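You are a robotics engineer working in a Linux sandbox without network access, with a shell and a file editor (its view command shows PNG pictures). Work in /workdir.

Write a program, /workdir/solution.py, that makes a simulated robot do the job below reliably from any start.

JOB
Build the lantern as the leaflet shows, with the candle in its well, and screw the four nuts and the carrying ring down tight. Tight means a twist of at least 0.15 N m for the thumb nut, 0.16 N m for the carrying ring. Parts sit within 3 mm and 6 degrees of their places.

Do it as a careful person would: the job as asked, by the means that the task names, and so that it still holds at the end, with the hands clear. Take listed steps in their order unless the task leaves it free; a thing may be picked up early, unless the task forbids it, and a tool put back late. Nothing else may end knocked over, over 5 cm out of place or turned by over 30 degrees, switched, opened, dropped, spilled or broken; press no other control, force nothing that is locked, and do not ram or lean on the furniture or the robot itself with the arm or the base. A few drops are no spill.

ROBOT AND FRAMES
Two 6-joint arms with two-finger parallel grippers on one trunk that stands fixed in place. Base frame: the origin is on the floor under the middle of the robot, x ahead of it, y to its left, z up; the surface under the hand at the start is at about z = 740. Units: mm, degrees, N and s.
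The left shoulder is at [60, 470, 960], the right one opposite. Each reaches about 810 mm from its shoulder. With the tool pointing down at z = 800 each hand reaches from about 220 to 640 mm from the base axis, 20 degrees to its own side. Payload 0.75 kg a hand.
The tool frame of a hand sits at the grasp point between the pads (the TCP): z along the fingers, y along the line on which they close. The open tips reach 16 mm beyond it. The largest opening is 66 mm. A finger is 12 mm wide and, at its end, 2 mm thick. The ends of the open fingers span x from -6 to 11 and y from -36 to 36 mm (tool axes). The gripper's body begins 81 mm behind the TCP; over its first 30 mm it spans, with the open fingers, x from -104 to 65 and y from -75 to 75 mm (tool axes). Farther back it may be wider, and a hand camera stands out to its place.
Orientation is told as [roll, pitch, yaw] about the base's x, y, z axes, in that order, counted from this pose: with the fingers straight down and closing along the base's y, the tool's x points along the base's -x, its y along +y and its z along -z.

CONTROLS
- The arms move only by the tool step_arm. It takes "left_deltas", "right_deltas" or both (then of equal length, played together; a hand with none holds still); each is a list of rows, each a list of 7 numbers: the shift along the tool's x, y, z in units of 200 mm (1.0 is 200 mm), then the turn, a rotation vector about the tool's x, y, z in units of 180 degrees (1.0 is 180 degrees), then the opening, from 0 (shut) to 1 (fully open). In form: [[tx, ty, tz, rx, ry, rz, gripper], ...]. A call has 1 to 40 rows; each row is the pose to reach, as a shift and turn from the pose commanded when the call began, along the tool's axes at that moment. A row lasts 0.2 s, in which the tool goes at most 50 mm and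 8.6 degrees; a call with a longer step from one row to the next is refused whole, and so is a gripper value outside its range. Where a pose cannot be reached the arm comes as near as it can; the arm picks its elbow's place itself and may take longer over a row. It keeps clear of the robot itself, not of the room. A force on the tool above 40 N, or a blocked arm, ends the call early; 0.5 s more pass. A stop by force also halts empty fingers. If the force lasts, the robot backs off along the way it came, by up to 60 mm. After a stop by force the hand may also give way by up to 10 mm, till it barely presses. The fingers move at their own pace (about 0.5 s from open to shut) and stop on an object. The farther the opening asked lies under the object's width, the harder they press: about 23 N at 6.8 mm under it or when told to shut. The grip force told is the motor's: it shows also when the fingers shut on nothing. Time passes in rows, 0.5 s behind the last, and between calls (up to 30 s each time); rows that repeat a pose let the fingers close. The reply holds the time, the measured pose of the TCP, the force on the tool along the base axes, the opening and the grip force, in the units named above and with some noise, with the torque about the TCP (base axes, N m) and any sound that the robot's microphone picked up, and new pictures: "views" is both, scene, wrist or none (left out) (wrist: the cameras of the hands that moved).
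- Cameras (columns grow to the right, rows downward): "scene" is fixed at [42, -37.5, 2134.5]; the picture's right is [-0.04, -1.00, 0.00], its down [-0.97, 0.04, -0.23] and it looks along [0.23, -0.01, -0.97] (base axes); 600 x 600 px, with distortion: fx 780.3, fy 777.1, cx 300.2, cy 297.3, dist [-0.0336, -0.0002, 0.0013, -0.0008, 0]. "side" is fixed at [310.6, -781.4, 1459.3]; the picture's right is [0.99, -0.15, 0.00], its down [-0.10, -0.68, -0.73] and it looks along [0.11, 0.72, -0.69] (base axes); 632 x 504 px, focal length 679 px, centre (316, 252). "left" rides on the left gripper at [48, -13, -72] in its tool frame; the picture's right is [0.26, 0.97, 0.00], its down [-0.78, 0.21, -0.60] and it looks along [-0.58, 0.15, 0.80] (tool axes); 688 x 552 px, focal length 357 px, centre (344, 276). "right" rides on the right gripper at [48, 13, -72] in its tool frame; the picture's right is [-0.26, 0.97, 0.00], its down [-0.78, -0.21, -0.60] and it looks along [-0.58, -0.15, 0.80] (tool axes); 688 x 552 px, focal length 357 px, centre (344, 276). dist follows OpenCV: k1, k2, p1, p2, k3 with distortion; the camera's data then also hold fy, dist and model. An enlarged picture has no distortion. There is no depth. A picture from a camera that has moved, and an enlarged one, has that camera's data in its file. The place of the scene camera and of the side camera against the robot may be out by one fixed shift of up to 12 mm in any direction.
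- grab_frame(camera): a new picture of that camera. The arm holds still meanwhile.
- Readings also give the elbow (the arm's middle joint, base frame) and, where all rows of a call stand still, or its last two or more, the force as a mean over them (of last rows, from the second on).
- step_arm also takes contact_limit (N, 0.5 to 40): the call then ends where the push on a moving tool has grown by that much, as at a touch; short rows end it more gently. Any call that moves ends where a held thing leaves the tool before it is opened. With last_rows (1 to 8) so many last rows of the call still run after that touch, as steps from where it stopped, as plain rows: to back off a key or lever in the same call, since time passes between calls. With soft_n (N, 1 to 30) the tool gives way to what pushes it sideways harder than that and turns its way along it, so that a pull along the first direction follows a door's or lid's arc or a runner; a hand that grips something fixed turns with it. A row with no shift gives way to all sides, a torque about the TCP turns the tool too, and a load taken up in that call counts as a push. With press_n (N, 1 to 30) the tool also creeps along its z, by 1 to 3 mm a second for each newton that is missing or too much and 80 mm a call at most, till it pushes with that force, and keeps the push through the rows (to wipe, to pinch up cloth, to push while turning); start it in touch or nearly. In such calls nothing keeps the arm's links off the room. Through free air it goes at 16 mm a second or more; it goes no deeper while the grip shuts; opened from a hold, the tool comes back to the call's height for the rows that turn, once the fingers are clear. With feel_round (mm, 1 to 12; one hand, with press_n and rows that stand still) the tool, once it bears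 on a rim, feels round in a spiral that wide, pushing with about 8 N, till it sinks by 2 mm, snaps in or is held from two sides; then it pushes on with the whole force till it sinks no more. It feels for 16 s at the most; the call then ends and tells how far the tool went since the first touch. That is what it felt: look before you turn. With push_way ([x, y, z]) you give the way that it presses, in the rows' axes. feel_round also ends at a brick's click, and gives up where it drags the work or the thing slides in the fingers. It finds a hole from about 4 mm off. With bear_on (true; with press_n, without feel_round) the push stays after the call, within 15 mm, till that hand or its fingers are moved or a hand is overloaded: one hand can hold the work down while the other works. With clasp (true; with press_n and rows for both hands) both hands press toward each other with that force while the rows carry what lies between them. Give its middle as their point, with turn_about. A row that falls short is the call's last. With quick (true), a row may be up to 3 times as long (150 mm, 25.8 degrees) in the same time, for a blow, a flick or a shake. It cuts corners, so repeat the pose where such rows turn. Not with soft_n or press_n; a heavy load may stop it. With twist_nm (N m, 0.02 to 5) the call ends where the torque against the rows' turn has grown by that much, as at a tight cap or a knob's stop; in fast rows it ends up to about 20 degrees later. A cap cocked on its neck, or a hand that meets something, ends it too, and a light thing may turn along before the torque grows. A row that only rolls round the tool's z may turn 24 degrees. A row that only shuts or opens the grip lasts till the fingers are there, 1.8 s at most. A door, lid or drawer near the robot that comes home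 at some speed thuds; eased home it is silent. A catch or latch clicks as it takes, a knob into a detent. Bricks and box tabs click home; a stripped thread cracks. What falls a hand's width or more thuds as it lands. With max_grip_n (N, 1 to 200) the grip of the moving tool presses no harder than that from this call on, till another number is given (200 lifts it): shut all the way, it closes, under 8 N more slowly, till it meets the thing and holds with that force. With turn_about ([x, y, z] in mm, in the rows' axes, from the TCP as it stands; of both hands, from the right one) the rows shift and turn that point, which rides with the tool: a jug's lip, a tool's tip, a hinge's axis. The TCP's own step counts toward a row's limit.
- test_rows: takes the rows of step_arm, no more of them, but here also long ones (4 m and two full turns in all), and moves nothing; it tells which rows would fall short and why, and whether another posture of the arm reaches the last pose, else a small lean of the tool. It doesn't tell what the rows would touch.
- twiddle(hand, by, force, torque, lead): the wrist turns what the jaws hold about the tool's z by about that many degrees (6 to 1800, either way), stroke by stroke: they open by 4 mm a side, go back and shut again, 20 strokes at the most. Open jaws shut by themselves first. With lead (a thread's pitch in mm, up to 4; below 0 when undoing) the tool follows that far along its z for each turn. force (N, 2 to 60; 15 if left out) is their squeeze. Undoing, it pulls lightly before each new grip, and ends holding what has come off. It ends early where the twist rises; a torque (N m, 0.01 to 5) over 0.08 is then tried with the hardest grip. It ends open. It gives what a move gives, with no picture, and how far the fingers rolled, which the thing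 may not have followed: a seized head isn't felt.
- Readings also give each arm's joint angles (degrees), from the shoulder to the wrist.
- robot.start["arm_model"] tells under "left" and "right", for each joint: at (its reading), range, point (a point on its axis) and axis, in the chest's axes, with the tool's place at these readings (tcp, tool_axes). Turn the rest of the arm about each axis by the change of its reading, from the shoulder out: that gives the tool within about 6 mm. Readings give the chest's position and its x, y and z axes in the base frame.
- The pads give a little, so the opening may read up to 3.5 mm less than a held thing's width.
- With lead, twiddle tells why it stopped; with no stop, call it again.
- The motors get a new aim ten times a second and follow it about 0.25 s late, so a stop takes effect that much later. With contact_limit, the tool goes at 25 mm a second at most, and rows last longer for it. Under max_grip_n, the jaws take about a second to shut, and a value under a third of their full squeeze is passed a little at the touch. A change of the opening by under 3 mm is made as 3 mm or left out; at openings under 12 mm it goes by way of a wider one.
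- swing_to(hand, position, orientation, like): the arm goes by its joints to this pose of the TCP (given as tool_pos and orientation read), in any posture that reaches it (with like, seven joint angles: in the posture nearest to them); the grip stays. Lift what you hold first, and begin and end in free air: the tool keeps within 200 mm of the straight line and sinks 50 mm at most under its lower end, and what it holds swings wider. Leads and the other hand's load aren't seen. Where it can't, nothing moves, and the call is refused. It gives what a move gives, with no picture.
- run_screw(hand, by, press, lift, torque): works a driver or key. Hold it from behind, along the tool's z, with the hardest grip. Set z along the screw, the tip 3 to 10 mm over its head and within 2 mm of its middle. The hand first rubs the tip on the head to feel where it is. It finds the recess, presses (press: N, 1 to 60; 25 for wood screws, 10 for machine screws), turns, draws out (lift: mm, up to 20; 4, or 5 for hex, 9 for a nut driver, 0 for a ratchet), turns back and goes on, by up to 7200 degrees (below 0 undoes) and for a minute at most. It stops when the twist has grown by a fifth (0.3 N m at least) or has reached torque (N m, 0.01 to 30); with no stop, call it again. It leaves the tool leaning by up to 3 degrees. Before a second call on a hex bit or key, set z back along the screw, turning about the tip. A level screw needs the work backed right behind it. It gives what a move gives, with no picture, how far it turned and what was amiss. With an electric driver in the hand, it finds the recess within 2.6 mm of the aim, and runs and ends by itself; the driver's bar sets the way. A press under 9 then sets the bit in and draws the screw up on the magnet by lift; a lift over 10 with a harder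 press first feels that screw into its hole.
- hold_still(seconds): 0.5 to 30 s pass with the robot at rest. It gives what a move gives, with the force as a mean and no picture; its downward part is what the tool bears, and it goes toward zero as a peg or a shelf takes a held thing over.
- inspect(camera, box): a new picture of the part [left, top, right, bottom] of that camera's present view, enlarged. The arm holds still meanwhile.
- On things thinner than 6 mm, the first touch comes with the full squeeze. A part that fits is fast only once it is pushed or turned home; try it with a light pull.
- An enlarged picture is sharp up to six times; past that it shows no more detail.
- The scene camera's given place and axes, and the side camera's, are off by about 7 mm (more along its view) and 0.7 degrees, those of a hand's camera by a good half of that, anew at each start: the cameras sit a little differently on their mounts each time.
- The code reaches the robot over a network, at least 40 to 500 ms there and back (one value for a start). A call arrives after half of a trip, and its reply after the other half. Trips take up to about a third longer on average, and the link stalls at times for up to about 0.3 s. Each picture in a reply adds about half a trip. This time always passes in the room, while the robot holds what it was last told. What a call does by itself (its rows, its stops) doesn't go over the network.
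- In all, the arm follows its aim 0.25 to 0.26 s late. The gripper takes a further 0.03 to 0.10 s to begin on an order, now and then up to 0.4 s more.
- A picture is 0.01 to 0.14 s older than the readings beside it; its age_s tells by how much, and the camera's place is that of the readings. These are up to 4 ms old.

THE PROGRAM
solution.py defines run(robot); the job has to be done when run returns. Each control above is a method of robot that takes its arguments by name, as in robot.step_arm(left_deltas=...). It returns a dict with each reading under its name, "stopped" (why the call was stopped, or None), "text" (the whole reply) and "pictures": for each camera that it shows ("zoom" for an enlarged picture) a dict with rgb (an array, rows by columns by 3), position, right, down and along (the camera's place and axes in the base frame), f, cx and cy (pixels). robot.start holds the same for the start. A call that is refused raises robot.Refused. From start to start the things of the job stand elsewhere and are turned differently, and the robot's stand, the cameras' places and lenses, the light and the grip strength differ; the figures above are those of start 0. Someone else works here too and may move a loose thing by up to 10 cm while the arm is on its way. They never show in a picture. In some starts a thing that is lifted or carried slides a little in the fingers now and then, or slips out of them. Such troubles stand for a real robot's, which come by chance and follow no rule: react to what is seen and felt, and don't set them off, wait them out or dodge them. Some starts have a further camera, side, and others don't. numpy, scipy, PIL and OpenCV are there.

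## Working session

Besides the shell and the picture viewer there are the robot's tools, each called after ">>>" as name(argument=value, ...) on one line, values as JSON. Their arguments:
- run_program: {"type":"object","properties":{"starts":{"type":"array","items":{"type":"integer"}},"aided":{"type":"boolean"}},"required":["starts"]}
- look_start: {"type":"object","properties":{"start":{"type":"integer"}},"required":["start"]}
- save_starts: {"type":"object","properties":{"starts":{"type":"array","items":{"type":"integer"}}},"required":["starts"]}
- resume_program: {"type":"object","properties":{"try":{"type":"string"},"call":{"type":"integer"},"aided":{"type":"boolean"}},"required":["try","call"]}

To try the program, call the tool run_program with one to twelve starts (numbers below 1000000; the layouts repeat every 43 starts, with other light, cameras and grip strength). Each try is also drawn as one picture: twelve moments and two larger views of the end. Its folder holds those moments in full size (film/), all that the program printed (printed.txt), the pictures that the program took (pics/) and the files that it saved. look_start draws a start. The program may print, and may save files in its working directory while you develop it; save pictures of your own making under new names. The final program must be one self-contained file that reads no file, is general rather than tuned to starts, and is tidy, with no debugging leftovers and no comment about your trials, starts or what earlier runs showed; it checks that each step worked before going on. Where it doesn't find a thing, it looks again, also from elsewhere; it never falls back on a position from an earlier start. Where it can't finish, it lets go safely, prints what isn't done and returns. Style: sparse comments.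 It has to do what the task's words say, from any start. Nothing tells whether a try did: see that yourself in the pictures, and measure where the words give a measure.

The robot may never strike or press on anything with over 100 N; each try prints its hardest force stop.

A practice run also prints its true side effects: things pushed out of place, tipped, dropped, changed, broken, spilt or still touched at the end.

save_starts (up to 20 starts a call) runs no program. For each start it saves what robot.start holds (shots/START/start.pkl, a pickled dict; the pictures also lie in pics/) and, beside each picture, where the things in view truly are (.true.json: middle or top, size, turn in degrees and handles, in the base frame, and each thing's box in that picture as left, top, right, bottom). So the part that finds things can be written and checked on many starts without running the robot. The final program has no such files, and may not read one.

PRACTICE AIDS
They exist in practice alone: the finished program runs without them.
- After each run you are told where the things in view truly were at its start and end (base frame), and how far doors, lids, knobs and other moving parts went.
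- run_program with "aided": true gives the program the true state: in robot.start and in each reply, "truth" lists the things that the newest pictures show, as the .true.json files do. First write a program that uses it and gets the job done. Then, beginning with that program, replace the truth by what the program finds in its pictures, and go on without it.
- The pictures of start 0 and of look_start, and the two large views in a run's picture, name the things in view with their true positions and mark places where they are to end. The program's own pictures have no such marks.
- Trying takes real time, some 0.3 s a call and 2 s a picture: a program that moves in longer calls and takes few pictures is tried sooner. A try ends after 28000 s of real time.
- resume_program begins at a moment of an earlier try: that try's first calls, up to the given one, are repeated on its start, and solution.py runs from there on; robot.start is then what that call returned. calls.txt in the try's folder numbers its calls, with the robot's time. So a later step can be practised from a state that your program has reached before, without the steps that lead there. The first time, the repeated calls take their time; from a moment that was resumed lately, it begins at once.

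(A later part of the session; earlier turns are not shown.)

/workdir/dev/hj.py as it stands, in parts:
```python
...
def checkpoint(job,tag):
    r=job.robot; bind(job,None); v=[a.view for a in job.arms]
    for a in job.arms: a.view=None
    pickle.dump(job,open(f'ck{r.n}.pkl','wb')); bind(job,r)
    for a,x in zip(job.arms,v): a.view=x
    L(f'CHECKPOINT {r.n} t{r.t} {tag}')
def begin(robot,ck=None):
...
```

```bash
cd /workdir; grep CHECKPOINT runs/027_start19/log.txt | tr '\n' ';' | sed 's/CHECKPOINT//g'; echo; W=165 dev/lg 027_start5 560 690 | head -30; W=165 dev/lg 027_start5 1125 1139 | head -20; echo; W=200 dev/lg 027_start6 322 348 | head -24
```

```text
 37 t60.4 prep; 37 t60.4 prep; 63 t115.8 post; 103 t187.2 post; 135 t244.3 post; 163 t296.3 post; 178 t330.0 candle; 200 t372.2 candle; 361 t612.4 pane; 376 t640.0 post; 388 t658.6 post; 418 t708.5 pane; 455 t778.1 pane; 459 t794.2 post; 495 t858.5 pane; 518 t902.6 roof; 538 t933.8 cowl; 554 t962.2 nut; 986 t1560.4 nut; 1002 t1586.2 nut; 1216 t1906.7 nut; 1236 t1941.2 nut; 1492 t2314.9 nut; 1513 t2346.3 nut; 1695 t2631.3 nut; 1724 t2688.7 ring; 1761 t2756.8 ring; 1945 t3042.9 ring; 1982 t3088.2 ring;
562 LOOK r v563 base+:0.77/52 nut:0.80/56 | miss [-0.8,0.2,2.6,-0.2,0.5,0] true [220,-69,897] z890.0 y50 t0 B[272,-20,819] y88 t0
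573 LOOK r v574 base+:0.44/45! nut:0.79/56 | miss [-0.4,0.8,1.8,0.4,0.8,0] true [219,-75,896] z889.0 y110 t0 B[277,-35,819] y80 t0
581 LOOK r v582 base+:0.56/41 nut:0.85/55 | miss [1,-4.5,1,1.5,0.2,-0] true [218,-75,895] z889.0 y156 t0 B[276,-35,819] y80 t0
589 LOOK r v590 base+:0.52/44! nut:0.89/56 | miss [-2.4,-4,0.2,1.2,-0.8,0] true [220,-77,894] z888.0 y-159 t0 B[277,-36,819] y80 t0
594 ! stopped in row 28 (right hand): the torque grew by the amount asked; the commanded pose is now the measured one
597 LOOK r v598 base+:0.51/45! nut:0.87/55 | miss [-4.6,-0.8,-0.6,0.1,-1.6,0] true [221,-79,893] z887.0 y-109 t0 B[278,-37,819] y81 t0
619 TIGHTEN 0.258
622 LOOK r v623 base+:0.54/41! nut:0.84/56 | miss [-4.4,-1.3,-0.7,0.4,-1.5,0] true [221,-81,893] z887.0 y-115 t0 B[278,-39,819] y81 t0
641 TIGHTEN 0.250
643 LOOK r v644 base+:0.17/42! nut:0.80/56 | miss [-4.2,-1.9,-0.9,0.6,-1.2,0] true [222,-82,893] z887.0 y-117 t0 B[279,-40,819] y82 t0
645 TROUBLE the nut did not come tight
645 > recover
645 > free_hands
647 > screw nut
651 LOOK r v652 base+:0.76/68 nut:0.78/55 | miss [1.3,-0,-1.1,0.8,-1,0] true [222,-82,893] z887.0 y-117 t0
657 ! stopped in row 3 (right hand): the torque grew by the amount asked; the commanded pose is now the measured one
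660 LOOK r v661 base+:0.92/49 nut:0.80/55 | miss [1.2,0.2,-0.7,0.9,-1,0] true [222,-82,893] z887.0 y-119 t0 B[278,-40,819] y82 t0
683 TIGHTEN 0.245
686 LOOK r v687 base+:0.92/48 nut:0.82/55 | miss [1.1,0.5,-0.3,1.1,-0.7,-0] true [222,-82,893] z887.0 y-121 t0 B[278,-40,819] y82 t0
1130 TIGHTEN 0.245
1132 LOOK r v1133 base+:0.72/209 nut:0.82/55 | miss [0.2,0.4,-1.6,0.7,1,0] true [360,-59,893] z887.0 y-126 t0 B[291,-76,819] y59 t0
1134 CHECKPOINT 1134 t1681.2 nut
1134 > install ring
1134 > search 
1134 > ferry ring
1134 PLAN ring right cost 5.9 tilt 23/22 camz 0.37 w6 spot [-14,-0,33] to [346,-345,754]
1136 LOOK r v1137 base+:0.89/61 ring:0.91/78 | at [302.2,-190.8,750.2] y68 
1136 TROUBLE the ring has moved
1136 > install ring
1136 > search 
1136 > ferry ring
1136 TROUBLE the ring cannot be brought to its place
1136 > recover
1136 > free_hands
1138 > install ring
1138 > search 
1138 > ferry ring
1138 TROUBLE the ring cannot be brought to its place
1138 > recover

326 > stand_by left  
327 LOOK r v328 base+:0.84/671 pane:0.80/205 | miss [-0.5,0.1,121.7,-1.6,1,-0.5] true [293,-41,942] z885.0 y-34 t1 B[321,2,819] y-123 t0
327 LOOK l v329 roof:0.96/228 base+:0.78/559 pane:0.90/190 | miss [-0.2,0.5,122.3,-1,1.1,-0.6] true [293,-41,942] z885.0 y-34 t1 B[321,2,819] y-123 t0
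327 > enter left pane pane
333 LOOK r v334 base+:0.82/665 pane:0.79/180 | miss [-0.3,-0,108.7,-0.5,-0.3,0.4] true [294,-41,929] z872.0 y-33 t0 B[321,2,819] y-123 t0
333 LOOK l v335 roof:0.96/216 base+:0.71/561 pane:0.91/187(s17) | miss [0.3,0.8,108.6,0.1,-0.3,0.5] true [294,-41,929] z872.0 y-33 t0 B[321,2,819] y-123 t0
333 > lower left pane pane
336 LOOK r v337 base+:0.74/548 pane:0.89/157 | miss [-1.1,0.8,12.9,-0.4,0.3,0.2] true [294,-41,833] z776.0 y-33 t1 B[322,2,819] y-123 t0
336 LOOK l v338 roof:0.99/169 base+:0.70/336 pane:0.88/107 | miss [-0.6,0.8,12.5,-0.3,0.3,0.2] true [294,-41,833] z776.0 y-33 t1 B[322,2,819] y-123 t0
339 LOOK r v340 base+:0.80/516 pane:0.93/120 | miss [-0.9,0.5,0.5,-0.3,-0.2,0.5] true [294,-41,821] z764.0 y-33 t0 B[322,2,819] y-123 t0
339 LOOK l v341 roof:0.95/162 base+:0.64/292(s20) pane:0.88/81 | miss [-0.4,0.6,0.5,-0.3,-0.1,-0] true [295,-41,821] z764.0 y-33 t0 B[322,2,819] y-123 t0
344 LOOK r v345 base+:0.80/581 pane:0.94/143 | miss [-0.7,-0.6,-0.5,-0.6,-0.1,0.2] true [295,-41,821] z764.0 y-33 t0
344 LOOK l v346 base+:0.74/421 roof:0.99/108 pane:0.91/142 | miss [-0.9,-0.2,-0.4,-0.4,0.1,-0.4] true [295,-41,821] z764.0 y-33 t0
344 CHECKPOINT 346 t613.8 pane
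344 > install post
344 > search 
344 > ferry post
344 TROUBLE the post cannot be brought to its place
344 > recover
344 > free_hands
347 > install post
347 > search 
347 > ferry post
347 TROUBLE the post cannot be brought to its place
```

```bash
cd /workdir; ls; wc -l dev/src/*; nproc; free -g
```

```text
dev
pics
runs
shots
solution.py
start0
view
   145 dev/src/10_geom.py
   282 dev/src/20_shapes.py
   162 dev/src/30_view.py
   319 dev/src/40_world.py
   188 dev/src/45_find.py
   241 dev/src/50_arm.py
   219 dev/src/60_plan.py
   237 dev/src/70_hands.py
   482 dev/src/80_job.py
  2275 total
2
               total        used        free      shared  buff/cache   available
Mem:               3           0           3           0           0           3
Swap:              0           0           0
```

```bash
cd /workdir; cat dev/src/10_geom* dev/src/20_shapes*
```

```text
from functools import cache

import cv2
import numpy as np
from scipy.optimize import linear_sum_assignment
from scipy.spatial import ConvexHull
from scipy.spatial.transform import Rotation

X, Y, Z = np.eye(3)
SIDE = {"left": -1, "right": 1}
TOOL_DOWN = np.diag([-1.0, 1.0, -1.0])
CORNERS = [(1, 1), (-1, 1), (-1, -1), (1, -1)]
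UPPER, FORE, HAND = float(np.hypot(60, 300)), 300.0, 199.75
MAX_GAP, TIP, TABLE = 66.0, 17.3, 740.0
PAD = np.array([2.0, 0, TIP - 2])
rng = np.random.default_rng(0)


class Trouble(Exception):
    """A step did not work out."""


# ---------------------------------------------------------------- geometry

def norm(v):
    return np.linalg.norm(v, axis=-1)


def unit(v):
    v = np.asarray(v, float)
    return v / (norm(v)[..., None] + 1e-12)


def rot(v):
    return cv2.Rodrigues(np.radians(np.asarray(v, float)))[0]


def rotvec(R):
    return np.degrees(Rotation.from_matrix(R[:3, :3]).as_rotvec())


def pose(p=(0, 0, 0), R=None):
    T = np.eye(4)
    T[:3, 3] = p
    if R is not None:
        T[:3, :3] = R
    return T


def flat(x, y, z, yaw=0.0):
    return pose((x, y, z), rot((0, 0, yaw)))


def inv(T):
    return pose(-T[:3, :3].T @ T[:3, 3], T[:3, :3].T)


def apply(T, P):
    return np.asarray(P, float) @ T[:3, :3].T + T[:3, 3]


def shifted(T, d):
    return pose(d) @ T


def turned(T, turn, about):
    return pose(about) @ pose(R=rot(turn)) @ pose(-np.asarray(about)) @ T


def twist(x):
    return pose(x[:3], rot(x[3:]))


def untwist(T):
    return np.r_[T[:3, 3], rotvec(T)]


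def yaw_of(T):
    return np.degrees(np.arctan2(T[1, 0] - T[0, 1], T[0, 0] + T[1, 1]))


def lean_of(T):
    return np.degrees(np.arccos(np.clip(T[..., 2, 2], -1, 1)))


def wrap(a, period=360):
    return (a + period / 2) % period - period / 2


def heading(deg):
    return np.array([np.cos(np.radians(deg)), np.sin(np.radians(deg)), 0.0])


def skew(v):
    return np.array([[0, -v[2], v[1]], [v[2], 0, -v[0]], [-v[1], v[0], 0]])


def adjoint(T):
    A = np.zeros((6, 6))
    A[:3, :3] = A[3:, 3:] = T[:3, :3]
    A[:3, 3:] = np.radians(skew(T[:3, 3]) @ T[:3, :3])
    return A


def shoulder(hand):
    return np.array([60.0, -470.0 * SIDE[hand], 960.0])


def chain(hand, q):
    """The tool's pose, and each joint's axis and a point on it."""
    s, start = SIDE[hand], shoulder(hand)
    R1 = rot((0, 0, s * q[0]))
    R2 = R1 @ rot((0, q[1], 0))
    R3 = R2 @ rot((0, q[2], 0))
    R4 = R3 @ rot((0, 0, s * q[3]))
    R5 = R4 @ rot((0, q[4], 0))
    elbow = start + R2 @ (60, 0, 300)
    wrist = elbow + FORE * R3[:, 2]
    axes = np.array([s * Z, R1[:, 1], R1[:, 1], s * R3[:, 2], R4[:, 1], s * R5[:, 2]])
    points = np.array([start, start, elbow, wrist, wrist, wrist])
    return pose(wrist + HAND * R5[:, 2], R5 @ rot((0, 0, s * q[5]))), axes, points


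def forward(hand, q):
    return chain(hand, q)[0]


def inverse(hand, T, near=None):
    """Joint angles for one pose or many, with the elbow up; near chooses between the two wrist postures."""
    s = SIDE[hand]
    w = T[..., :3, 3] - HAND * T[..., :3, 2] - shoulder(hand)
    turn = np.arctan2(w[..., 1], w[..., 0])
    bend = np.arccos(np.clip((norm(w) ** 2 - UPPER ** 2 - FORE ** 2) / (2 * UPPER * FORE), -1, 1))
    lift = np.arctan2(norm(w[..., :2]), w[..., 2]) - np.arctan2(FORE * np.sin(bend), UPPER + FORE * np.cos(bend))
    across = np.stack([-np.sin(turn), np.cos(turn), 0 * turn], -1)
    along = np.stack([np.cos(turn) * np.sin(lift + bend), np.sin(turn) * np.sin(lift + bend), np.cos(lift + bend)], -1)
    M = np.stack([np.cross(across, along), across, along], -2) @ T[..., :3, :3]
    crook = np.arctan2(60, 300)
    q = np.degrees(np.stack([s * turn, lift - crook, bend + crook, s * np.arctan2(M[..., 1, 2], M[..., 0, 2]),
                             np.arccos(np.clip(M[..., 2, 2], -1, 1)), s * np.arctan2(M[..., 2, 1], -M[..., 2, 0])], -1))
    if near is not None:
        other = np.r_[q[:3], wrap(q[3] + 180), -q[4], wrap(q[5] + 180)]
        if abs(wrap(other - near)).sum() < abs(wrap(q - near)).sum():
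            return other
    return q


# ---------------------------------------------------------------- shapes

def box(lo, hi):
    return np.array([(x, y, z) for x in (lo[0], hi[0]) for y in (lo[1], hi[1]) for z in (lo[2], hi[2])], float)


def prism(radius, z0, z1, at=(0, 0), top=None, sides=10):
    ring = np.array([heading(a) for a in np.arange(sides) * 360 / sides])
    return np.vstack([ring * radius + (*at, z0), ring * (top or radius) + (*at, z1)])


def square(half, at=(0, 0), depth=None):
    return [(at[0] + a * half, at[1] + b * (depth or half)) for a, b in ((-1, -1), (1, -1), (1, 1), (-1, 1))]


class Solid:
    """A convex hull."""

    def __init__(self, points):
        self.points = np.asarray(points, float)
        planes = np.unique(ConvexHull(self.points).equations.round(6), axis=0)
        self.normals, self.offsets = planes[:, :3], -planes[:, 3]
        self.middle = (self.points.min(0) + self.points.max(0)) / 2
        self.radius = norm(self.points - self.middle).max()

    def hides(self, P, eye, grow=-0.15):
        ray = unit(eye - P)
        rate, room = ray @ self.normals.T, self.offsets + grow - P @ self.normals.T
        t = room / np.where(abs(rate) < 1e-9, 1e-9, rate)
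        enter = np.maximum(np.where(rate <= -1e-9, t, -1e9).max(1), 0.8)
        return enter < np.minimum(np.where(rate > -1e-9, t, 1e9).min(1), norm(eye - P))

    def distance(self, P):
        return (P @ self.normals.T - self.offsets).max(-1)

    @cache
    def skin(self, step):
        """Points on the surface, about step apart."""
        found = [self.points]
        for corners in self.points[ConvexHull(self.points).simplices]:
            n = int(norm(corners - corners[[1, 2, 0]]).max() * 1.3 / step) + 1
            a, b = np.tril_indices(n + 1)
            found.append(np.stack([n - a, a - b, b], 1) @ corners / n)
        P = np.vstack(found)
        first = np.unique(np.round(P / step) @ (1, 1e3, 1e6), return_index=True)[1]
        return P[np.union1d(first, range(len(self.points)))]


class Shape:
    """A part as its creases, the outlines of its round pieces, and convex solids."""

    def __init__(self):
        self.creases, self.rounds, self.solids = [], [], []
        self.groups, self.clear = 0, False

    def line(self, a, b, face, other=None, step=4.0):
        a, b = np.array(a, float), np.array(b, float)
        n = max(2, round(norm(b - a) / step))
        for t in (np.arange(n) + 0.5) / n:
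            self.creases.append([*a + (b - a) * t, *unit(b - a), *face, *(face if other is None else other), self.groups])
        self.groups += 1

    def loop(self, corners, z, face=Z, outer=True, step=4.0):
        for a, b in zip(corners, corners[1:] + corners[:1]):
            out = unit((b[1] - a[1], a[0] - b[0], 0))
            self.line((*a, z), (*b, z), out if face is None else face, out if outer else None, step)

    def circle(self, at, radius, n, face=Z, outer=True):
        for k in range(n):
            out = heading(k * 360 / n)
            first = out if face is None else face
            self.creases.append([*at + radius * out, *np.cross(Z, out), *first, *(out if outer else first),
                                 self.groups + 4 * k // n])
        self.groups += 4

    def cylinder(self, at, radius, z0, z1, n):
        self.rounds += [[*at, z, *Z, radius, self.groups] for z in np.linspace(z0, z1, n)]
        self.groups += 2

    def hoop(self, middle, radius, tube, n):
        outs = [np.array([h[0], 0, h[1]]) for h in map(heading, np.arange(n) * 360 / n)]
        for k, out in enumerate(outs):
            self.rounds.append([*middle + radius * out, *np.cross(Y, out), tube, self.groups + 2 * (4 * k // n)])
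        self.groups += 8
        for a, b in zip(outs[::4], outs[4::4] + outs[:1]):
            self.solid([middle + c * (radius + r) + y * Y for c in (a, b) for r in (-2, 2) for y in (-2, 2)])

    def block(self, lo, hi, step=4.0, foot=True):
        corners = [(lo[0], lo[1]), (hi[0], lo[1]), (hi[0], hi[1]), (lo[0], hi[1])]
        self.loop(corners, hi[2], step=step)
        if foot:
            self.loop(corners, lo[2], face=-Z, step=2 * step)
        self.solid(box(lo, hi))

    def solid(self, points):
        self.solids.append(Solid(points))

    def done(self):
        self.creases = np.array(self.creases).reshape(-1, 13)
        self.rounds = np.array(self.rounds).reshape(-1, 8)
        self.points = np.vstack([s.points for s in self.solids])
        self.middle = (self.points.min(0) + self.points.max(0)) / 2
        self.skin, self.hull = (np.vstack([s.skin(step) for s in self.solids]) for step in (3, 16))
        return self

    def outline(self, eye):
        """Edge points, their directions and their edge numbers, as seen from eye."""
        c = self.creases
        ray = unit(eye - c[:, :3])
        c = c[np.maximum((ray * c[:, 6:9]).sum(1), (ray * c[:, 9:12]).sum(1)) > (0.0 if self.clear else 0.08)]
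        P, G, group = [c[:, :3]], [c[:, 3:6]], [c[:, 12]]
        r = self.rounds
        ray = eye - r[:, :3]
        ray -= (ray * r[:, 3:6]).sum(1, keepdims=True) * r[:, 3:6]
        cos = r[:, 6:7] / (norm(ray)[:, None] + 1e-9)
        ok = cos[:, 0] < 0.8
        r, ray, cos = r[ok], unit(ray[ok]), cos[ok]
        for k, side in enumerate((1, -1)):
            P.append(r[:, :3] + r[:, 6:7] * (cos * ray + side * np.sqrt(1 - cos ** 2) * np.cross(r[:, 3:6], ray)))
            G.append(r[:, 3:6])
            group.append(r[:, 7] + k)
        P, G, group = np.vstack(P), np.vstack(G), np.concatenate(group).astype(int)
        ok = norm(np.cross(unit(eye - P), G)) > (0.04 if self.clear else 0.12)
        return P[ok], G[ok], group[ok]


def base_shape():
    s = Shape()
    s.block((-72, -72, 0), (72, 72, 24))
    s.circle(24 * Z, 23.4, 24, outer=False)
    for a, b in CORNERS:
        at = (50 * a, 50 * b)
        s.loop(square(11.7, at), 24, outer=False, step=5)
        s.cylinder(at, 2.75, 45, 140, 16)
        s.cylinder(at, 2.9, 149, 153, 3)
        s.solid(prism(2.7, 24, 157, at, sides=6))
    return s.done()


def post_shape():
    s = Shape()
    w, g, k = 10.87, 2.05, 6.2
    s.loop([(-w, -w), (w, -w), (w, -g), (k, -g), (k, g), (w, g), (w, w), (g, w), (g, k), (-g, k), (-g, w), (-w, w)],
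           120, step=2.5)
    s.circle(120 * Z, 3.45, 12, outer=False)
    s.loop(square(w), 0, face=-Z, step=3)
    for a, b in CORNERS:
        s.line((a * w, b * w, 0), (a * w, b * w, 120), a * X, b * Y, step=6)
    for a in (-g, g):
        s.line((w, a, 0), (w, a, 120), X, step=10)
        s.line((a, w, 0), (a, w, 120), Y, step=10)
    s.solid(box((-w, -w, 0), (w, w, 120)))
    return s.done()


def board_shape():
    s = Shape()
    s.block((-59.8, -59.8, 0), (59.8, 59.8, 10))
    for a, b in CORNERS:
        s.solid(prism(2.5, 10, 36, (35 * a, 35 * b), sides=4))
    return s.done()


def rack_shape():
    s = Shape()
    s.block((-99.8, -57.9, 0), (99.8, 57.9, 20))
    return s.done()


def roof_shape():
    s = Shape()
    s.block((-68, -68, 0), (68, 68, 8))
    for a, b in CORNERS:
        s.circle(np.array([50 * a, 50 * b, 8.0]), 3.85, 12, outer=False)
    s.block((-16.9, -16.9, 8), (16.9, 16.9, 43.9), step=3, foot=False)
    s.solid(np.vstack([box((-34, -34, 7), (34, 34, 8)), box((-16, -16, 8), (16, 16, 17))]))
    s.cylinder((0, 0), 3.05, 48, 65, 6)
    s.solid(prism(3, 44, 68, sides=6))
    return s.done()


def pane_shape():
    s = Shape()
    s.clear = True
    rim = [(43.5, 2), (43.5, 85), (43.5, 111.6), (41.5, 113.6), (20, 113.6)]
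    rim = [(41.5, 0)] + rim + [(-x, z) for x, z in rim[::-1]] + [(-41.5, 0)]
    for face in (Y, -Y):
        def bar(x0, z0, x1, z1):
            s.line((x0, 1.55 * face[1], z0), (x1, 1.55 * face[1], z1), face, step=6)
        for up in (1, -1):
            bar(-31, 56.8 + up * 50.8, 31, 56.8 + up * 50.8)
            for a in (1, -1):
                bar(a * 2.45, 56.8, a * 37.4, 56.8 + up * 50.8)
                bar(0, 56.8 + up * 3.55, a * 32.5, 56.8 + up * 50.8)
        for (x0, z0), (x1, z1) in zip(rim, rim[1:] + rim[:1]):
            out = unit((z1 - z0, 0, x0 - x1))
            s.line((x0, 1.5 * face[1], z0), (x1, 1.5 * face[1], z1), unit(30 * face + out), out, 3 if z0 + z1 > 180 else 5)
    for a in (1, -1):
        s.line((a * 43.5, -1.2, 111.6), (a * 43.5, 1.2, 111.6), unit((a, 0, 1)), step=0.4)
        s.line((a * 41.5, -1.2, 113.6), (a * 41.5, 1.2, 113.6), Z, step=0.6)
    s.solid(box((-43.5, -1.5, 0), (43.5, 1.5, 113.6)))
    return s.done()


def nut_shape():
    s = Shape()
    s.circle(13 * Z, 10.1, 24)
    s.circle(3 * Z, 10.2, 24, face=-Z)
    s.circle(13 * Z, 3.4, 16, outer=False)
    s.cylinder((0, 0), 10.3, 5, 11, 3)
    s.solid(np.vstack([prism(10.1, 3, 13), prism(7, 0, 3)]))
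    return s.done()


def cowl_shape():
    s = Shape()
    s.circle(9 * Z, 27, 36)
    s.circle(0 * Z, 27, 36, face=-Z)
    s.circle(16 * Z, 3.75, 12, outer=False)
    s.solid(np.vstack([prism(26.8, 0, 9), prism(5, 9, 16)]))
    return s.done()


def candle_shape():
    s = Shape()
    s.circle(61.5 * Z, 21.8, 32)
    s.circle(62 * Z, 18, 24, outer=False)
    s.circle(0 * Z, 22, 32, face=-Z)
    s.cylinder((0, 0), 22, 6, 56, 10)
    s.solid(prism(21.6, 0, 61.8))
    s.solid(prism(3, 60, 76, sides=4))
    return s.done()


def ring_shape():
    s = Shape()
    s.circle(10.8 * Z, 11.9, 28)
    s.circle(0 * Z, 11.9, 28, face=-Z)
    s.circle(0 * Z, 3.35, 8, face=-Z, outer=False)
    s.cylinder((0, 0), 11.9, 2, 9, 4)
    s.solid(np.vstack([prism(11.8, 0, 10.8), prism(3, 11, 13.5)]))
    s.hoop(28.7 * Z, 15, 2.9, 40)
    return s.done()


def leaflet_shape():
    s = Shape()
    up, face = np.array([151.5, 0, 262.4]), np.array([-0.866, 0, 0.5])
    corners = [214 * Y, -214 * Y, up - 214 * Y, up + 214 * Y]
    for a, b in zip(corners, corners[1:] + corners[:1]):
        s.line(a, b, face, step=12)
    s.solid([c - depth * face for c in corners for depth in (0, 3)])
    return s.done()


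def fingertips_shape(gap):
    s = Shape()
    for side in (1, -1):
        for edge in (((9.6, 0.1, 17.3), (-2.3, -0.1, 17.0)), ((-2.3, -0.1, 17.0), (-17.0, 3.9, -25)),
                     ((7.4, 2.3, 17.3), (13.1, 13.4, -10))):
            s.line(*((np.array(edge) + gap / 2 * Y) * (1, side, 1)), unit((1, 0, -1)), step=2)
    s.solid(box((-1, -1, 0), (1, 1, 1)))
    s.clear = True
    return s.done()


def finger_solid(side):
    levels = ((TIP, -2.5, 9.8, 0, 2.3), (-38, -22, 24, 3, 24), (-52, -27, 27, 4, 26), (-81, -19, 19, 5, 26))
    return Solid([(x, side * y, z) for z, x0, x1, y0, y1 in levels for x in (x0, x1) for y in (y0, y1)])


SHAPES = {"base": base_shape(), "post": post_shape(), "board": board_shape(), "rack": rack_shape(),
          "roof": roof_shape(), "pane": pane_shape(), "nut": nut_shape(), "cowl": cowl_shape(),
          "candle": candle_shape(), "ring": ring_shape(), "leaflet": leaflet_shape()}
FINGERS = {side: finger_solid(side) for side in (1, -1)}
PALM = [Solid(box((-20, -76, -106), (30, 76, -81))), Solid(box((-119, -22, -140), (25, 22, -94))),
        Solid(box((-32, -32, -225), (32, 32, -100)))]
LENS = Solid(box((20, -26, -96), (65, 26, -74)))
LIMB = Solid(box((-30, -30, -20), (30, 30, 320)))
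PLATFORM = Solid(box((-400, -640, 700), (168, 640, 836)))
```

```bash
cd /workdir; cat dev/src/30_view* dev/src/40_world*
```

```text
# ---------------------------------------------------------------- pictures

class View:
    LINEAR = ((np.arange(256) / 255.0) ** 2.2).astype(np.float32)

    def __init__(self, picture):
        self.rgb = np.ascontiguousarray(picture["rgb"])
        self.h, self.w = self.rgb.shape[:2]
        U, _, V = np.linalg.svd(np.array([picture["right"], picture["down"], picture["along"]]).T)
        self.told = pose(picture["position"], U @ V)
        self.f = np.array([picture["f"], picture.get("fy", picture["f"])])
        self.c = np.array([picture["cx"], picture["cy"]]) - 0.5
        self.dist = picture.get("dist")
        self.linear = cv2.GaussianBlur(self.LINEAR[self.rgb], (0, 0), 0.7)
        self.soft = cv2.GaussianBlur(self.rgb.astype(np.float32), (0, 0), 0.9)
        self.fields = {}

    def pixels(self, P):
        x = P[..., :2] / np.maximum(P[..., 2:], 1e-3)
        if self.dist is not None:
            k1, k2, p1, p2, k3 = self.dist
            a, b = x[..., 0], x[..., 1]
            r = np.minimum(a * a + b * b, 2)
            x = np.stack([a * k + 2 * p1 * a * b + p2 * (r + 2 * a * a),
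                          b * k + p1 * (r + 2 * b * b) + 2 * p2 * a * b], -1)
        return x * self.f + self.c

    def inside(self, uv, border=3):
        return ((uv > border) & (uv < (self.w - 1 - border, self.h - 1 - border))).all(-1)

    def lookup(self, image, uv):
        uv = np.asarray(uv)
        u = np.clip(np.rint(uv[..., 0]), 0, self.w - 1).astype(np.intp)
        v = np.clip(np.rint(uv[..., 1]), 0, self.h - 1).astype(np.intp)
        return image[v, u]

    def edge_field(self, blur):
        """Edge directions as doubled-angle vectors, so that clutter cancels when they are blurred."""
        if not self.fields:
            gx, gy = (cv2.Sobel(self.soft, cv2.CV_32F, a, 1 - a, scale=1 / 8) for a in (1, 0))
            xx, xy, yy = (gx * gx).mean(2), (gx * gy).mean(2), (gy * gy).mean(2)
            self.grain = max(0.35, float(np.sqrt(np.percentile(xx + yy, 40))))
            scale = xx + yy + (3.5 * self.grain + 0.01 * self.soft.mean(2)) ** 2
            self.fields[0] = np.dstack([(xx - yy) / scale, 2 * xy / scale])
        if blur not in self.fields:
            self.fields[blur] = cv2.GaussianBlur(self.fields[0], (0, 0), blur) * max(1.0, 0.6 * blur)
        return self.fields[blur]

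    def edges_across(self, uv, normal, reach=5):
        """Offsets and strengths of the edges that cross each normal."""
        self.edge_field(0)
        steps = np.arange(-reach - 1, reach + 1.01, 0.5)
        along = normal[:, ::-1] * (-1, 1)
        strips = []
        for a in (-1.5, 0, 1.5):
            at = ((uv + a * along)[:, None] + steps[None, :, None] * normal[:, None]).astype(np.float32)
            strips.append(cv2.remap(self.linear, at[..., 0], at[..., 1], cv2.INTER_CUBIC,
                                    borderMode=cv2.BORDER_REPLICATE))
        strip = np.maximum(np.mean(strips, 0), 0)
        slope = norm(strip[:, 3:-1] - strip[:, 1:-3])
        level = 255 * strip ** (1 / 2.2)
        strength = norm(level[:, 3:-1] - level[:, 1:-3])[:, 1:-1] / np.sqrt(3) / self.grain
        a, b, c = slope[:, :-2], slope[:, 1:-1], slope[:, 2:]
        peak = (b >= a) & (b > c) & (strength > 1.8)
        sideways = np.abs(255 * np.maximum(strips[0], 0) ** (1 / 2.2) - 255 * np.maximum(strips[2], 0) ** (1 / 2.2))
        peak &= sideways[:, 3:-3].mean(2) / 3 / self.grain < 0.5 * strength + 0.3
        offset = steps[3:-3] + 0.25 * (a - c) / np.minimum(a - 2 * b + c, -1e-9) * peak
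        return offset, np.where(peak, strength / (strength + 4), 0)


class Fit:
    """A shape's pose in a picture, as a twist away from where it was expected."""

    def __init__(self, x, info=None, hit=(), uv=(), surprise=0.0):
        self.x, self.info, self.hit, self.uv, self.surprise = x, info, hit, uv, surprise
        self.hits, self.count = int(np.sum(hit)), len(hit)
        self.share = self.hits / max(self.count, 1)
        self.merit = self.hits - 0.5 * self.count

    def passes(self, least):
        return self.hits >= 12 and self.share >= least and self.surprise < (80 if self.hits > 10 + 0.7 * self.count else 30)


def project_edges(view, T, P, G):
    """Pixels, normals and their change with a twist of the shape, for its edge points P along G."""
    Pc = apply(T, P)
    uv = view.pixels(Pc)
    x, y, z = Pc.T
    D = np.zeros((len(P), 2, 3))
    D[:, 0, 0], D[:, 1, 1] = view.f[0] / z, view.f[1] / z
    D[:, 0, 2], D[:, 1, 2] = -view.f[0] * x / z ** 2, -view.f[1] * y / z ** 2
    D = D @ T[:3, :3]
    normal = unit(np.einsum("nij,nj->ni", D, G))[:, ::-1] * (1, -1)
    return uv, normal, np.concatenate([D, np.radians(np.cross(P[:, None], D))], 2)


def search(view, T, P, G, cov, tries):
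    """Twists, drawn from the prior and annealed, that lay the edge points on edges of the picture."""
    keep = rng.permutation(len(P))[:160]
    uv, normal, J = project_edges(view, T, P[keep], G[keep])
    spread = np.sqrt(np.einsum("nij,jk,nik->", J, cov, J) / len(uv))
    if spread < 1.2:
        return [np.zeros(6)]
    wanted = np.stack([normal[:, 0] ** 2 - normal[:, 1] ** 2, 2 * normal[:, 0] * normal[:, 1]], 1).astype(np.float32)
    prior = np.linalg.inv(cov)
    motion = np.einsum("nij,nik->jk", J, J) / len(uv)
    J = J.reshape(-1, 6).T
    xs = 1.2 * rng.standard_normal((int(tries * np.clip(spread / 8, 0.3, 3)), 6)) @ np.linalg.cholesky(cov).T
    xs[0] = 0
    for blur in [b for b in (8, 5, 3, 3, 2, 2) if b < spread / 3] + [1.5, 1, 1]:
        at = uv + (xs @ J).reshape(len(xs), -1, 2)
        score = (view.lookup(view.edge_field(blur), at) * wanted).sum(2) * view.inside(at, 0)
        score = score.mean(1) - 0.004 * np.einsum("ni,ij,nj->n", xs, prior, xs)
        order = xs[np.argsort(-score)[:400]]
        best, free = [], np.ones(len(order), bool)
        while free.any() and len(best) < 24:
            best.append(order[free.argmax()])
            d = order - best[-1]
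            free &= np.einsum("ni,ij,nj->n", d, motion, d) > (0.8 * blur) ** 2
        step = np.linalg.cholesky(np.linalg.inv(4 * motion / blur ** 2 + 3 * prior))
        counts = np.ceil(tries / 10 / (1 + np.arange(len(best)))).astype(int) + 10
        xs = np.repeat(best, counts, 0)
        xs = np.vstack([best, xs + rng.standard_normal(xs.shape) @ step.T])
    return best[:3] + [np.zeros(6)]


def refine(view, T, edges, cov, x):
    prior = np.linalg.inv(cov)
    for round_, widths in enumerate([(2.5, 2, 1.5)] + 3 * [(1.5, 1, 1)]):
        at = T @ twist(x)
        P, G, group = edges(at)
        if len(P) < 8:
            return Fit(x)
        uv, normal, J = project_edges(view, at, P, G)
        J = np.einsum("ni,nij->nj", normal, J)
        offset, strength = view.edges_across(uv, normal)
        rows, dx = np.arange(len(P)), np.zeros(6)
        for width in widths:
            miss = offset - (J @ dx)[:, None]
            k = (strength * np.exp(-0.5 * (miss / width) ** 2)).argmax(1)
            weight = strength[rows, k] / (1 + (miss[rows, k] / (0.6 * width)) ** 2) ** 2
            # the points of one edge share much of their error
            weight /= 0.3 ** 2 + 0.2 ** 2 * np.bincount(group, weight)[group]
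            info = J.T @ (weight[:, None] * J)
            dx = np.linalg.solve(info + prior, J.T @ (weight * offset[rows, k]) - prior @ x)
        x = untwist(twist(x) @ twist(dx))
        if round_ and np.std(J @ dx) < 0.3:
            break
    hit = (strength[rows, k] > 0.35) & (abs(offset[rows, k] - J @ dx) < 0.9)
    return Fit(x, info, hit, uv, float(x @ prior @ x))


def match(view, T, edges, cov, spread, tries=2500):
    """The best fit of a shape expected at T in the camera's frame; edges(T) gives its visible edge points."""
    P, G, _ = edges(T)
    if len(P) < 8:
        return Fit(np.zeros(6))
    fits = [refine(view, T, edges, cov, x) for x in search(view, T, P, G, spread, tries)]
    return max(fits, key=lambda f: f.hits - 0.3 * f.count - 0.3 * f.surprise)


# ---------------------------------------------------------------- what is where

FIT_NOISE = np.diag([0.08, 0.08, 0.08, 0.03, 0.03, 0.03]) ** 2
EDGE_ON_NOISE = np.diag([1.5, 0.08, 1.5, 0.03, 1.5, 0.03]) ** 2
ROUGH_NOISE = np.diag([1, 1, 2, 0.4, 0.4, 0.3]) ** 2


class Frame:
    """A pose in its parent's frame. Its error is six states of the world's Kalman filter."""

    def __init__(self, world, local, parent, sd):
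        self.world, n = world, len(world.P)
        self.at = slice(n, n + 6)
        world.P = np.pad(world.P, (0, 6))
        world.frames.append(self)
        self.put(local, parent, sd)

    @property
    def T(self):
        return self.local if self.parent is None else self.parent.T @ self.local

    @property
    def p(self):
        return self.T[:3, 3]

    def put(self, local, parent, sd):
        self.local, self.parent = local, parent
        self.world.P[self.at] = self.world.P[:, self.at] = 0
        self.loosen(sd)

    def loosen(self, sd, about=np.eye(4)):
        A = adjoint(about)
        self.world.P[self.at, self.at] += A @ np.diag(np.square(sd)) @ A.T

    def attach(self, parent):
        local, J = self.T, self.jacobian()
        if parent is not None:
            local, J = inv(parent.T) @ local, self.jacobian_in(parent)
        A = np.eye(len(self.world.P))
        A[self.at] = J
        self.local, self.parent, self.world.P = local, parent, A @ self.world.P @ A.T

    def own_jacobian(self):
        return np.eye(6)

    def jacobian(self):
        J = np.zeros((6, len(self.world.P)))
        if self.parent is not None:
            J = adjoint(inv(self.local)) @ self.parent.jacobian()
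        J[:, self.at] = self.own_jacobian()
        return J

    def jacobian_in(self, other):
        return self.jacobian() - adjoint(inv(self.T) @ other.T) @ other.jacobian()

    def doubt_in(self, other):
        H = self.jacobian_in(other)
        return H @ self.world.P @ H.T

    def correct(self, x):
        self.local = self.local @ twist(x)

    def under(self, other):
        return self is other or (self.parent is not None and self.parent.under(other))


class Joints(Frame):
    """The wrist's flange, from the joints' readings and their unknown offsets."""

    def __init__(self, world, hand, q):
        self.hand, self.q, self.offsets = hand, q, np.zeros(6)
        root = Frame(world, pose(shoulder(hand)), None, (4, 4, 4, 0.3, 0.3, 0.3))
        super().__init__(world, np.eye(4), root, (1, 1, 1.3, 2, 2.5, 2.5))
        self.correct(0)

    def correct(self, x):
        self.offsets = self.offsets + x
        self.local = shifted(forward(self.hand, self.q + self.offsets), -shoulder(self.hand))

    def own_jacobian(self):
        T, axes, points = chain(self.hand, self.q + self.offsets)
        return np.hstack([np.radians(np.cross(axes, T[:3, 3] - points)) @ T[:3, :3], axes @ T[:3, :3]]).T


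class Body(Frame):
    def __init__(self, world, kind):
        super().__init__(world, np.eye(4), None, np.ones(6))
        self.kind, self.shape = kind, SHAPES[kind]
        self.found, self.tumbled, self.seat = False, False, None

    @property
    def middle(self):
        return apply(self.T, self.shape.middle)

    def solids(self):
        return [(self.T, s) for s in self.shape.solids]

    def load(self):
        """This body and all that stands on it."""
        return [self] + [b for group in self.world.parts.values() for b in group if b is not self and b.under(self)]

    def nudge(self, shift, turn, lift=0.0, lean=0.0):
        """Allows for a move along the table, and perhaps a little off it."""
        self.loosen((shift, shift, lift, lean, lean, turn), inv(self.T) @ pose(self.middle))
        if lean_of(self.T) > 30:
            self.loosen((0.3, 0.3, 0.3, 2, 2, 12))

    def slacken(self, by, slide=0):
        """Allows for a held body's shifting and turning between the pads."""
        turn = 0.4 if self.kind in ("nut", "cowl") else 1.0
        sd = by * np.array([0.8, 0.25, 0.6, turn, turn, 0.5 * turn]) + slide * np.array([2, 0, 2, 0, 6, 0])
        self.loosen(sd, inv(self.local) @ pose(PAD))
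        self.loosen((0, 0, 0, 0, 0, 6 * by * (self.kind == "ring")))

    def distrust(self, level):
        """Allows for a slip in the fingers or a push."""
        if self.parent in self.world.tools:
            self.slacken(2.5, level)
        else:
            self.nudge(3.3 * level, 7 * level, *2 * [0.7 * level * (self.parent is not None)])

    def rest(self, T, shift=2.0, turn=2.0):
        self.put(T, None, np.zeros(6))
        self.nudge(shift, turn, *((0.1, 0.03) if lean_of(T) < 1 else (0.7, 6)))
        self.seat = None
        for body in self.load():
            body.found = True

    def forget(self):
        self.put(self.T, None, np.ones(6))
        self.seat = None
        for body in self.load():
            body.found = False


class Seat:
    """Where a part belongs, and how far above that it first meets what guides it."""

    def __init__(self, kind, parent, local, period, entry):
        self.kind, self.parent, self.local, self.period, self.entry = kind, parent, local, period, entry
        self.bite = {"ring": 1.3, "nut": 2.5, "candle": 2.5}.get(kind, 4.5)
        self.thread, self.tight = kind in ("nut", "ring"), False

    @property
    def T(self):
        return self.parent.T @ self.local

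    @property
    def body(self):
        return next((b for b in self.parent.world.parts[self.kind] if b.seat is self), None)

    @property
    def holder(self):
        return self.parent.parent or self.parent

    @property
    def done(self):
        return self.body is not None and self.tight == self.thread

    @property
    def empty(self):
        return not any(b.found and b.parent not in b.world.tools and norm(b.p - self.T[:3, 3]) < 15
                       for b in self.parent.world.parts[self.kind])

    def targets(self, T=None):
        T = self.T if T is None else T
        return [T @ flat(0, 0, (self.entry - 4) * self.thread, yaw) for yaw in range(0, 360, self.period or 15)]

    def nearest(self, body):
        yaw = yaw_of(inv(self.T) @ body.T)
        return self.T @ flat(0, 0, 0, yaw - wrap(yaw, self.period) if self.period else yaw)

    def miss(self, body):
        return untwist(inv(self.nearest(body)) @ body.T)

    def sunk(self, body):
        """How far a body's foot has gone in; of a wide one, its highest corner."""
        P = body.shape.points * (self.kind in ("pane", "roof"))
        return self.entry - apply(inv(self.T) @ body.T, P[P[:, 2] < 0.1])[:, 2].max()

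    def guides(self, body):
        x = self.miss(body)
        return norm(x[:2]) < 3.5 and 0.6 * self.bite < self.sunk(body) < self.entry + 4 and norm(x[3:5]) < 12 and abs(x[5]) < 25

    def holds(self, body):
        x = self.miss(body)
        return norm(x[:2]) < 2.9 and abs(x[2]) < 2.7 and norm(x[3:]) < 5.5

    def takes(self, body):
        return self.guides(body) if self.thread else self.holds(body)


class World:
    def __init__(self):
        self.P, self.frames, self.arms = np.zeros((0, 0)), [], {}
        self.parts = {kind: [Body(self, kind) for _ in range(4 if kind in ("post", "pane", "nut") else 1)]
                      for kind in SHAPES}
        base, roof, board, rack = map(self.one, ("base", "roof", "board", "rack"))
        self.seats = {
            "post": [Seat("post", base, flat(50 * a, 50 * b, 19, 180 + 90 * k), 360, 138) for k, (a, b) in enumerate(CORNERS)],
            "candle": [Seat("candle", base, flat(0, 0, 19), 0, 5)],
            "pane": [Seat("pane", base, flat(0, 0, 24, 90 * k) @ flat(0, 50, 0), 180, 115) for k in range(4)],
            "roof": [Seat("roof", base, flat(0, 0, 139), 90, 18)],
            "cowl": [Seat("cowl", roof, flat(0, 0, 44), 0, 24)],
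            "nut": [Seat("nut", base, flat(50 * a, 50 * b, 147), 0, 10) for a, b in CORNERS],
            "ring": [Seat("ring", roof, flat(0, 0, 60), 0, 8)]}
        self.slots = {"post": [Seat("post", board, flat(35 * a, 35 * b, 10), 90, 26) for a, b in CORNERS],
                      "pane": [Seat("pane", rack, flat(x, 0, 6, 90), 180, 14) for x in (-75, -25, 25, 75)]}
        for kind, sd in (("post", (0.5, 0.5, 0.2, 0.1, 0.1, 1)), ("pane", (1, 0.4, 0.2, 1, 0.1, 0.3))):
            for body, slot in zip(self.parts[kind], self.slots[kind]):
                body.put(slot.local, slot.parent, sd)

    @property
    def bodies(self):
        return [b for group in self.parts.values() for b in group if b.found]

    @property
    def tools(self):
        return [arm.tool for arm in self.arms.values()]

    def one(self, kind):
        return self.parts[kind][0]

    def absorb(self, H, cov, x, info):
        """Takes in the best twist x of a measurement with the prior cov and the information info."""
        prior = np.linalg.inv(cov)
        gain = self.P @ H.T @ prior
        self.P = self.P - gain @ (cov - np.linalg.inv(info + prior)) @ gain.T
        self.P = (self.P + self.P.T) / 2
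        step = gain @ x
        for frame in self.frames:
            frame.correct(step[frame.at])

    def assume(self, body, T, sd):
        """Takes in that a body lies within sd of the pose T, which rides with its parent."""
        H = body.jacobian_in(body.parent)
        cov, info = H @ self.P @ H.T + FIT_NOISE, np.diag(1 / np.square(sd))
        self.absorb(H, cov, np.linalg.solve(info + np.linalg.inv(cov), info @ untwist(inv(body.T) @ T)), info)

    def screens(self, camera, but=()):
        """What may hide an edge: solids in the camera's frame, each with a margin."""
        back = inv(camera.T)
        found = [(back @ T, s, 0.5) for b in self.bodies if b not in but and not b.shape.clear for T, s in b.solids()]
        found.append((back, PLATFORM, 3))
        for arm in self.arms.values():
            if camera is arm.camera:
                found += [(back @ T, s, -2 if but and but[0].shape.clear else 0.6) for T, s in arm.fingers(arm.T)]
            else:
                found += [(back @ T, s, 5) for T, s in arm.solids()]
        return found

    @staticmethod
    def unhidden(view, P, screens):
        """Which of the points P, in the camera's frame, show in the view."""
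        ok = (P[:, 2] > 15) & view.inside(view.pixels(P))
        rays, far = unit(P), norm(P)
        for T, solid, margin in screens:
            middle = apply(T, solid.middle)
            reach = solid.radius + margin
            near = ok & (norm(np.cross(rays, middle)) < reach) & (far > norm(middle) - reach)
            if near.any():
                back = inv(T)
                ok[near] = ~solid.hides(apply(back, P[near]), back[:3, 3], margin)
        return ok

    def edges(self, view, parts, screens):
        """A function that gives the visible edge points of some rigidly joined shapes at a pose."""
        def visible(T):
            found = []
            for k, (shape, local) in enumerate(parts):
                P, G, group = shape.outline(inv(T @ local)[:3, 3])
                found.append((apply(local, P), G @ local[:3, :3].T, group + 100 * k))
            P, G, group = map(np.concatenate, zip(*found))
            own = [(T @ local, s, -0.15) for shape, local in parts if not shape.clear for s in shape.solids]
            ok = self.unhidden(view, apply(T, P), screens + own)
            return P[ok], G[ok], group[ok]
        return visible

    def fit(self, view, camera, bodies, noise=FIT_NOISE, near=None):
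        """Fits bodies as one rigid group, looking no farther than near (mm and degrees) if that is given."""
        first = bodies[0]
        H = first.jacobian_in(camera)
        cov = spread = H @ self.P @ H.T + noise
        if near is not None:
            A = adjoint(pose(first.shape.middle))
            spread = np.linalg.inv(np.linalg.inv(cov) + np.linalg.inv(A @ np.diag(np.repeat(near, 3) ** 2.0) @ A.T))
        edges = self.edges(view, [(b.shape, inv(first.T) @ b.T) for b in bodies], self.screens(camera, bodies))
        fit = match(view, inv(camera.T) @ first.T, edges, cov, spread)
        fit.H, fit.cov = H, cov
        return fit

    def prefer(self, view, camera, body, others, bonus, noise=FIT_NOISE):
        """Moves a body to one of some other local poses if that fits clearly better. Tells whether it did."""
        options, scores = [body.local] + others, []
        for body.local in options:
            fit = self.fit(view, camera, [body], noise)
            scores.append(fit.hits - 0.65 * fit.count - 0.3 * fit.surprise + bonus * (not scores))
        body.local = options[int(np.argmax(scores))]
        return body.local is not options[0]

    def measure(self, view, camera, bodies, least=0.55, wary=False, **options):
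        """As fit, and a good fit corrects the estimate. If wary, a poor fit gives way to a clearly better one farther off."""
        fit, P = self.fit(view, camera, bodies, **options), self.P
        fit.good = fit.passes(least)
        for level in (1, 3) if wary else ():
            if fit.good and fit.share > 0.72:
                break
            self.P = self.P.copy()
            bodies[0].distrust(level)
            other = self.fit(view, camera, bodies, **options)
            better = other.merit > fit.merit + fit.good * (4 + 0.08 * fit.count)
            if better and other.passes(least + 0.08) and other.hits > 12 + 4 * level:
                fit, P, other.good = other, self.P, True
        self.P = P
        if fit.good:
            self.absorb(fit.H, fit.cov, fit.x, fit.info)
        return fit
```

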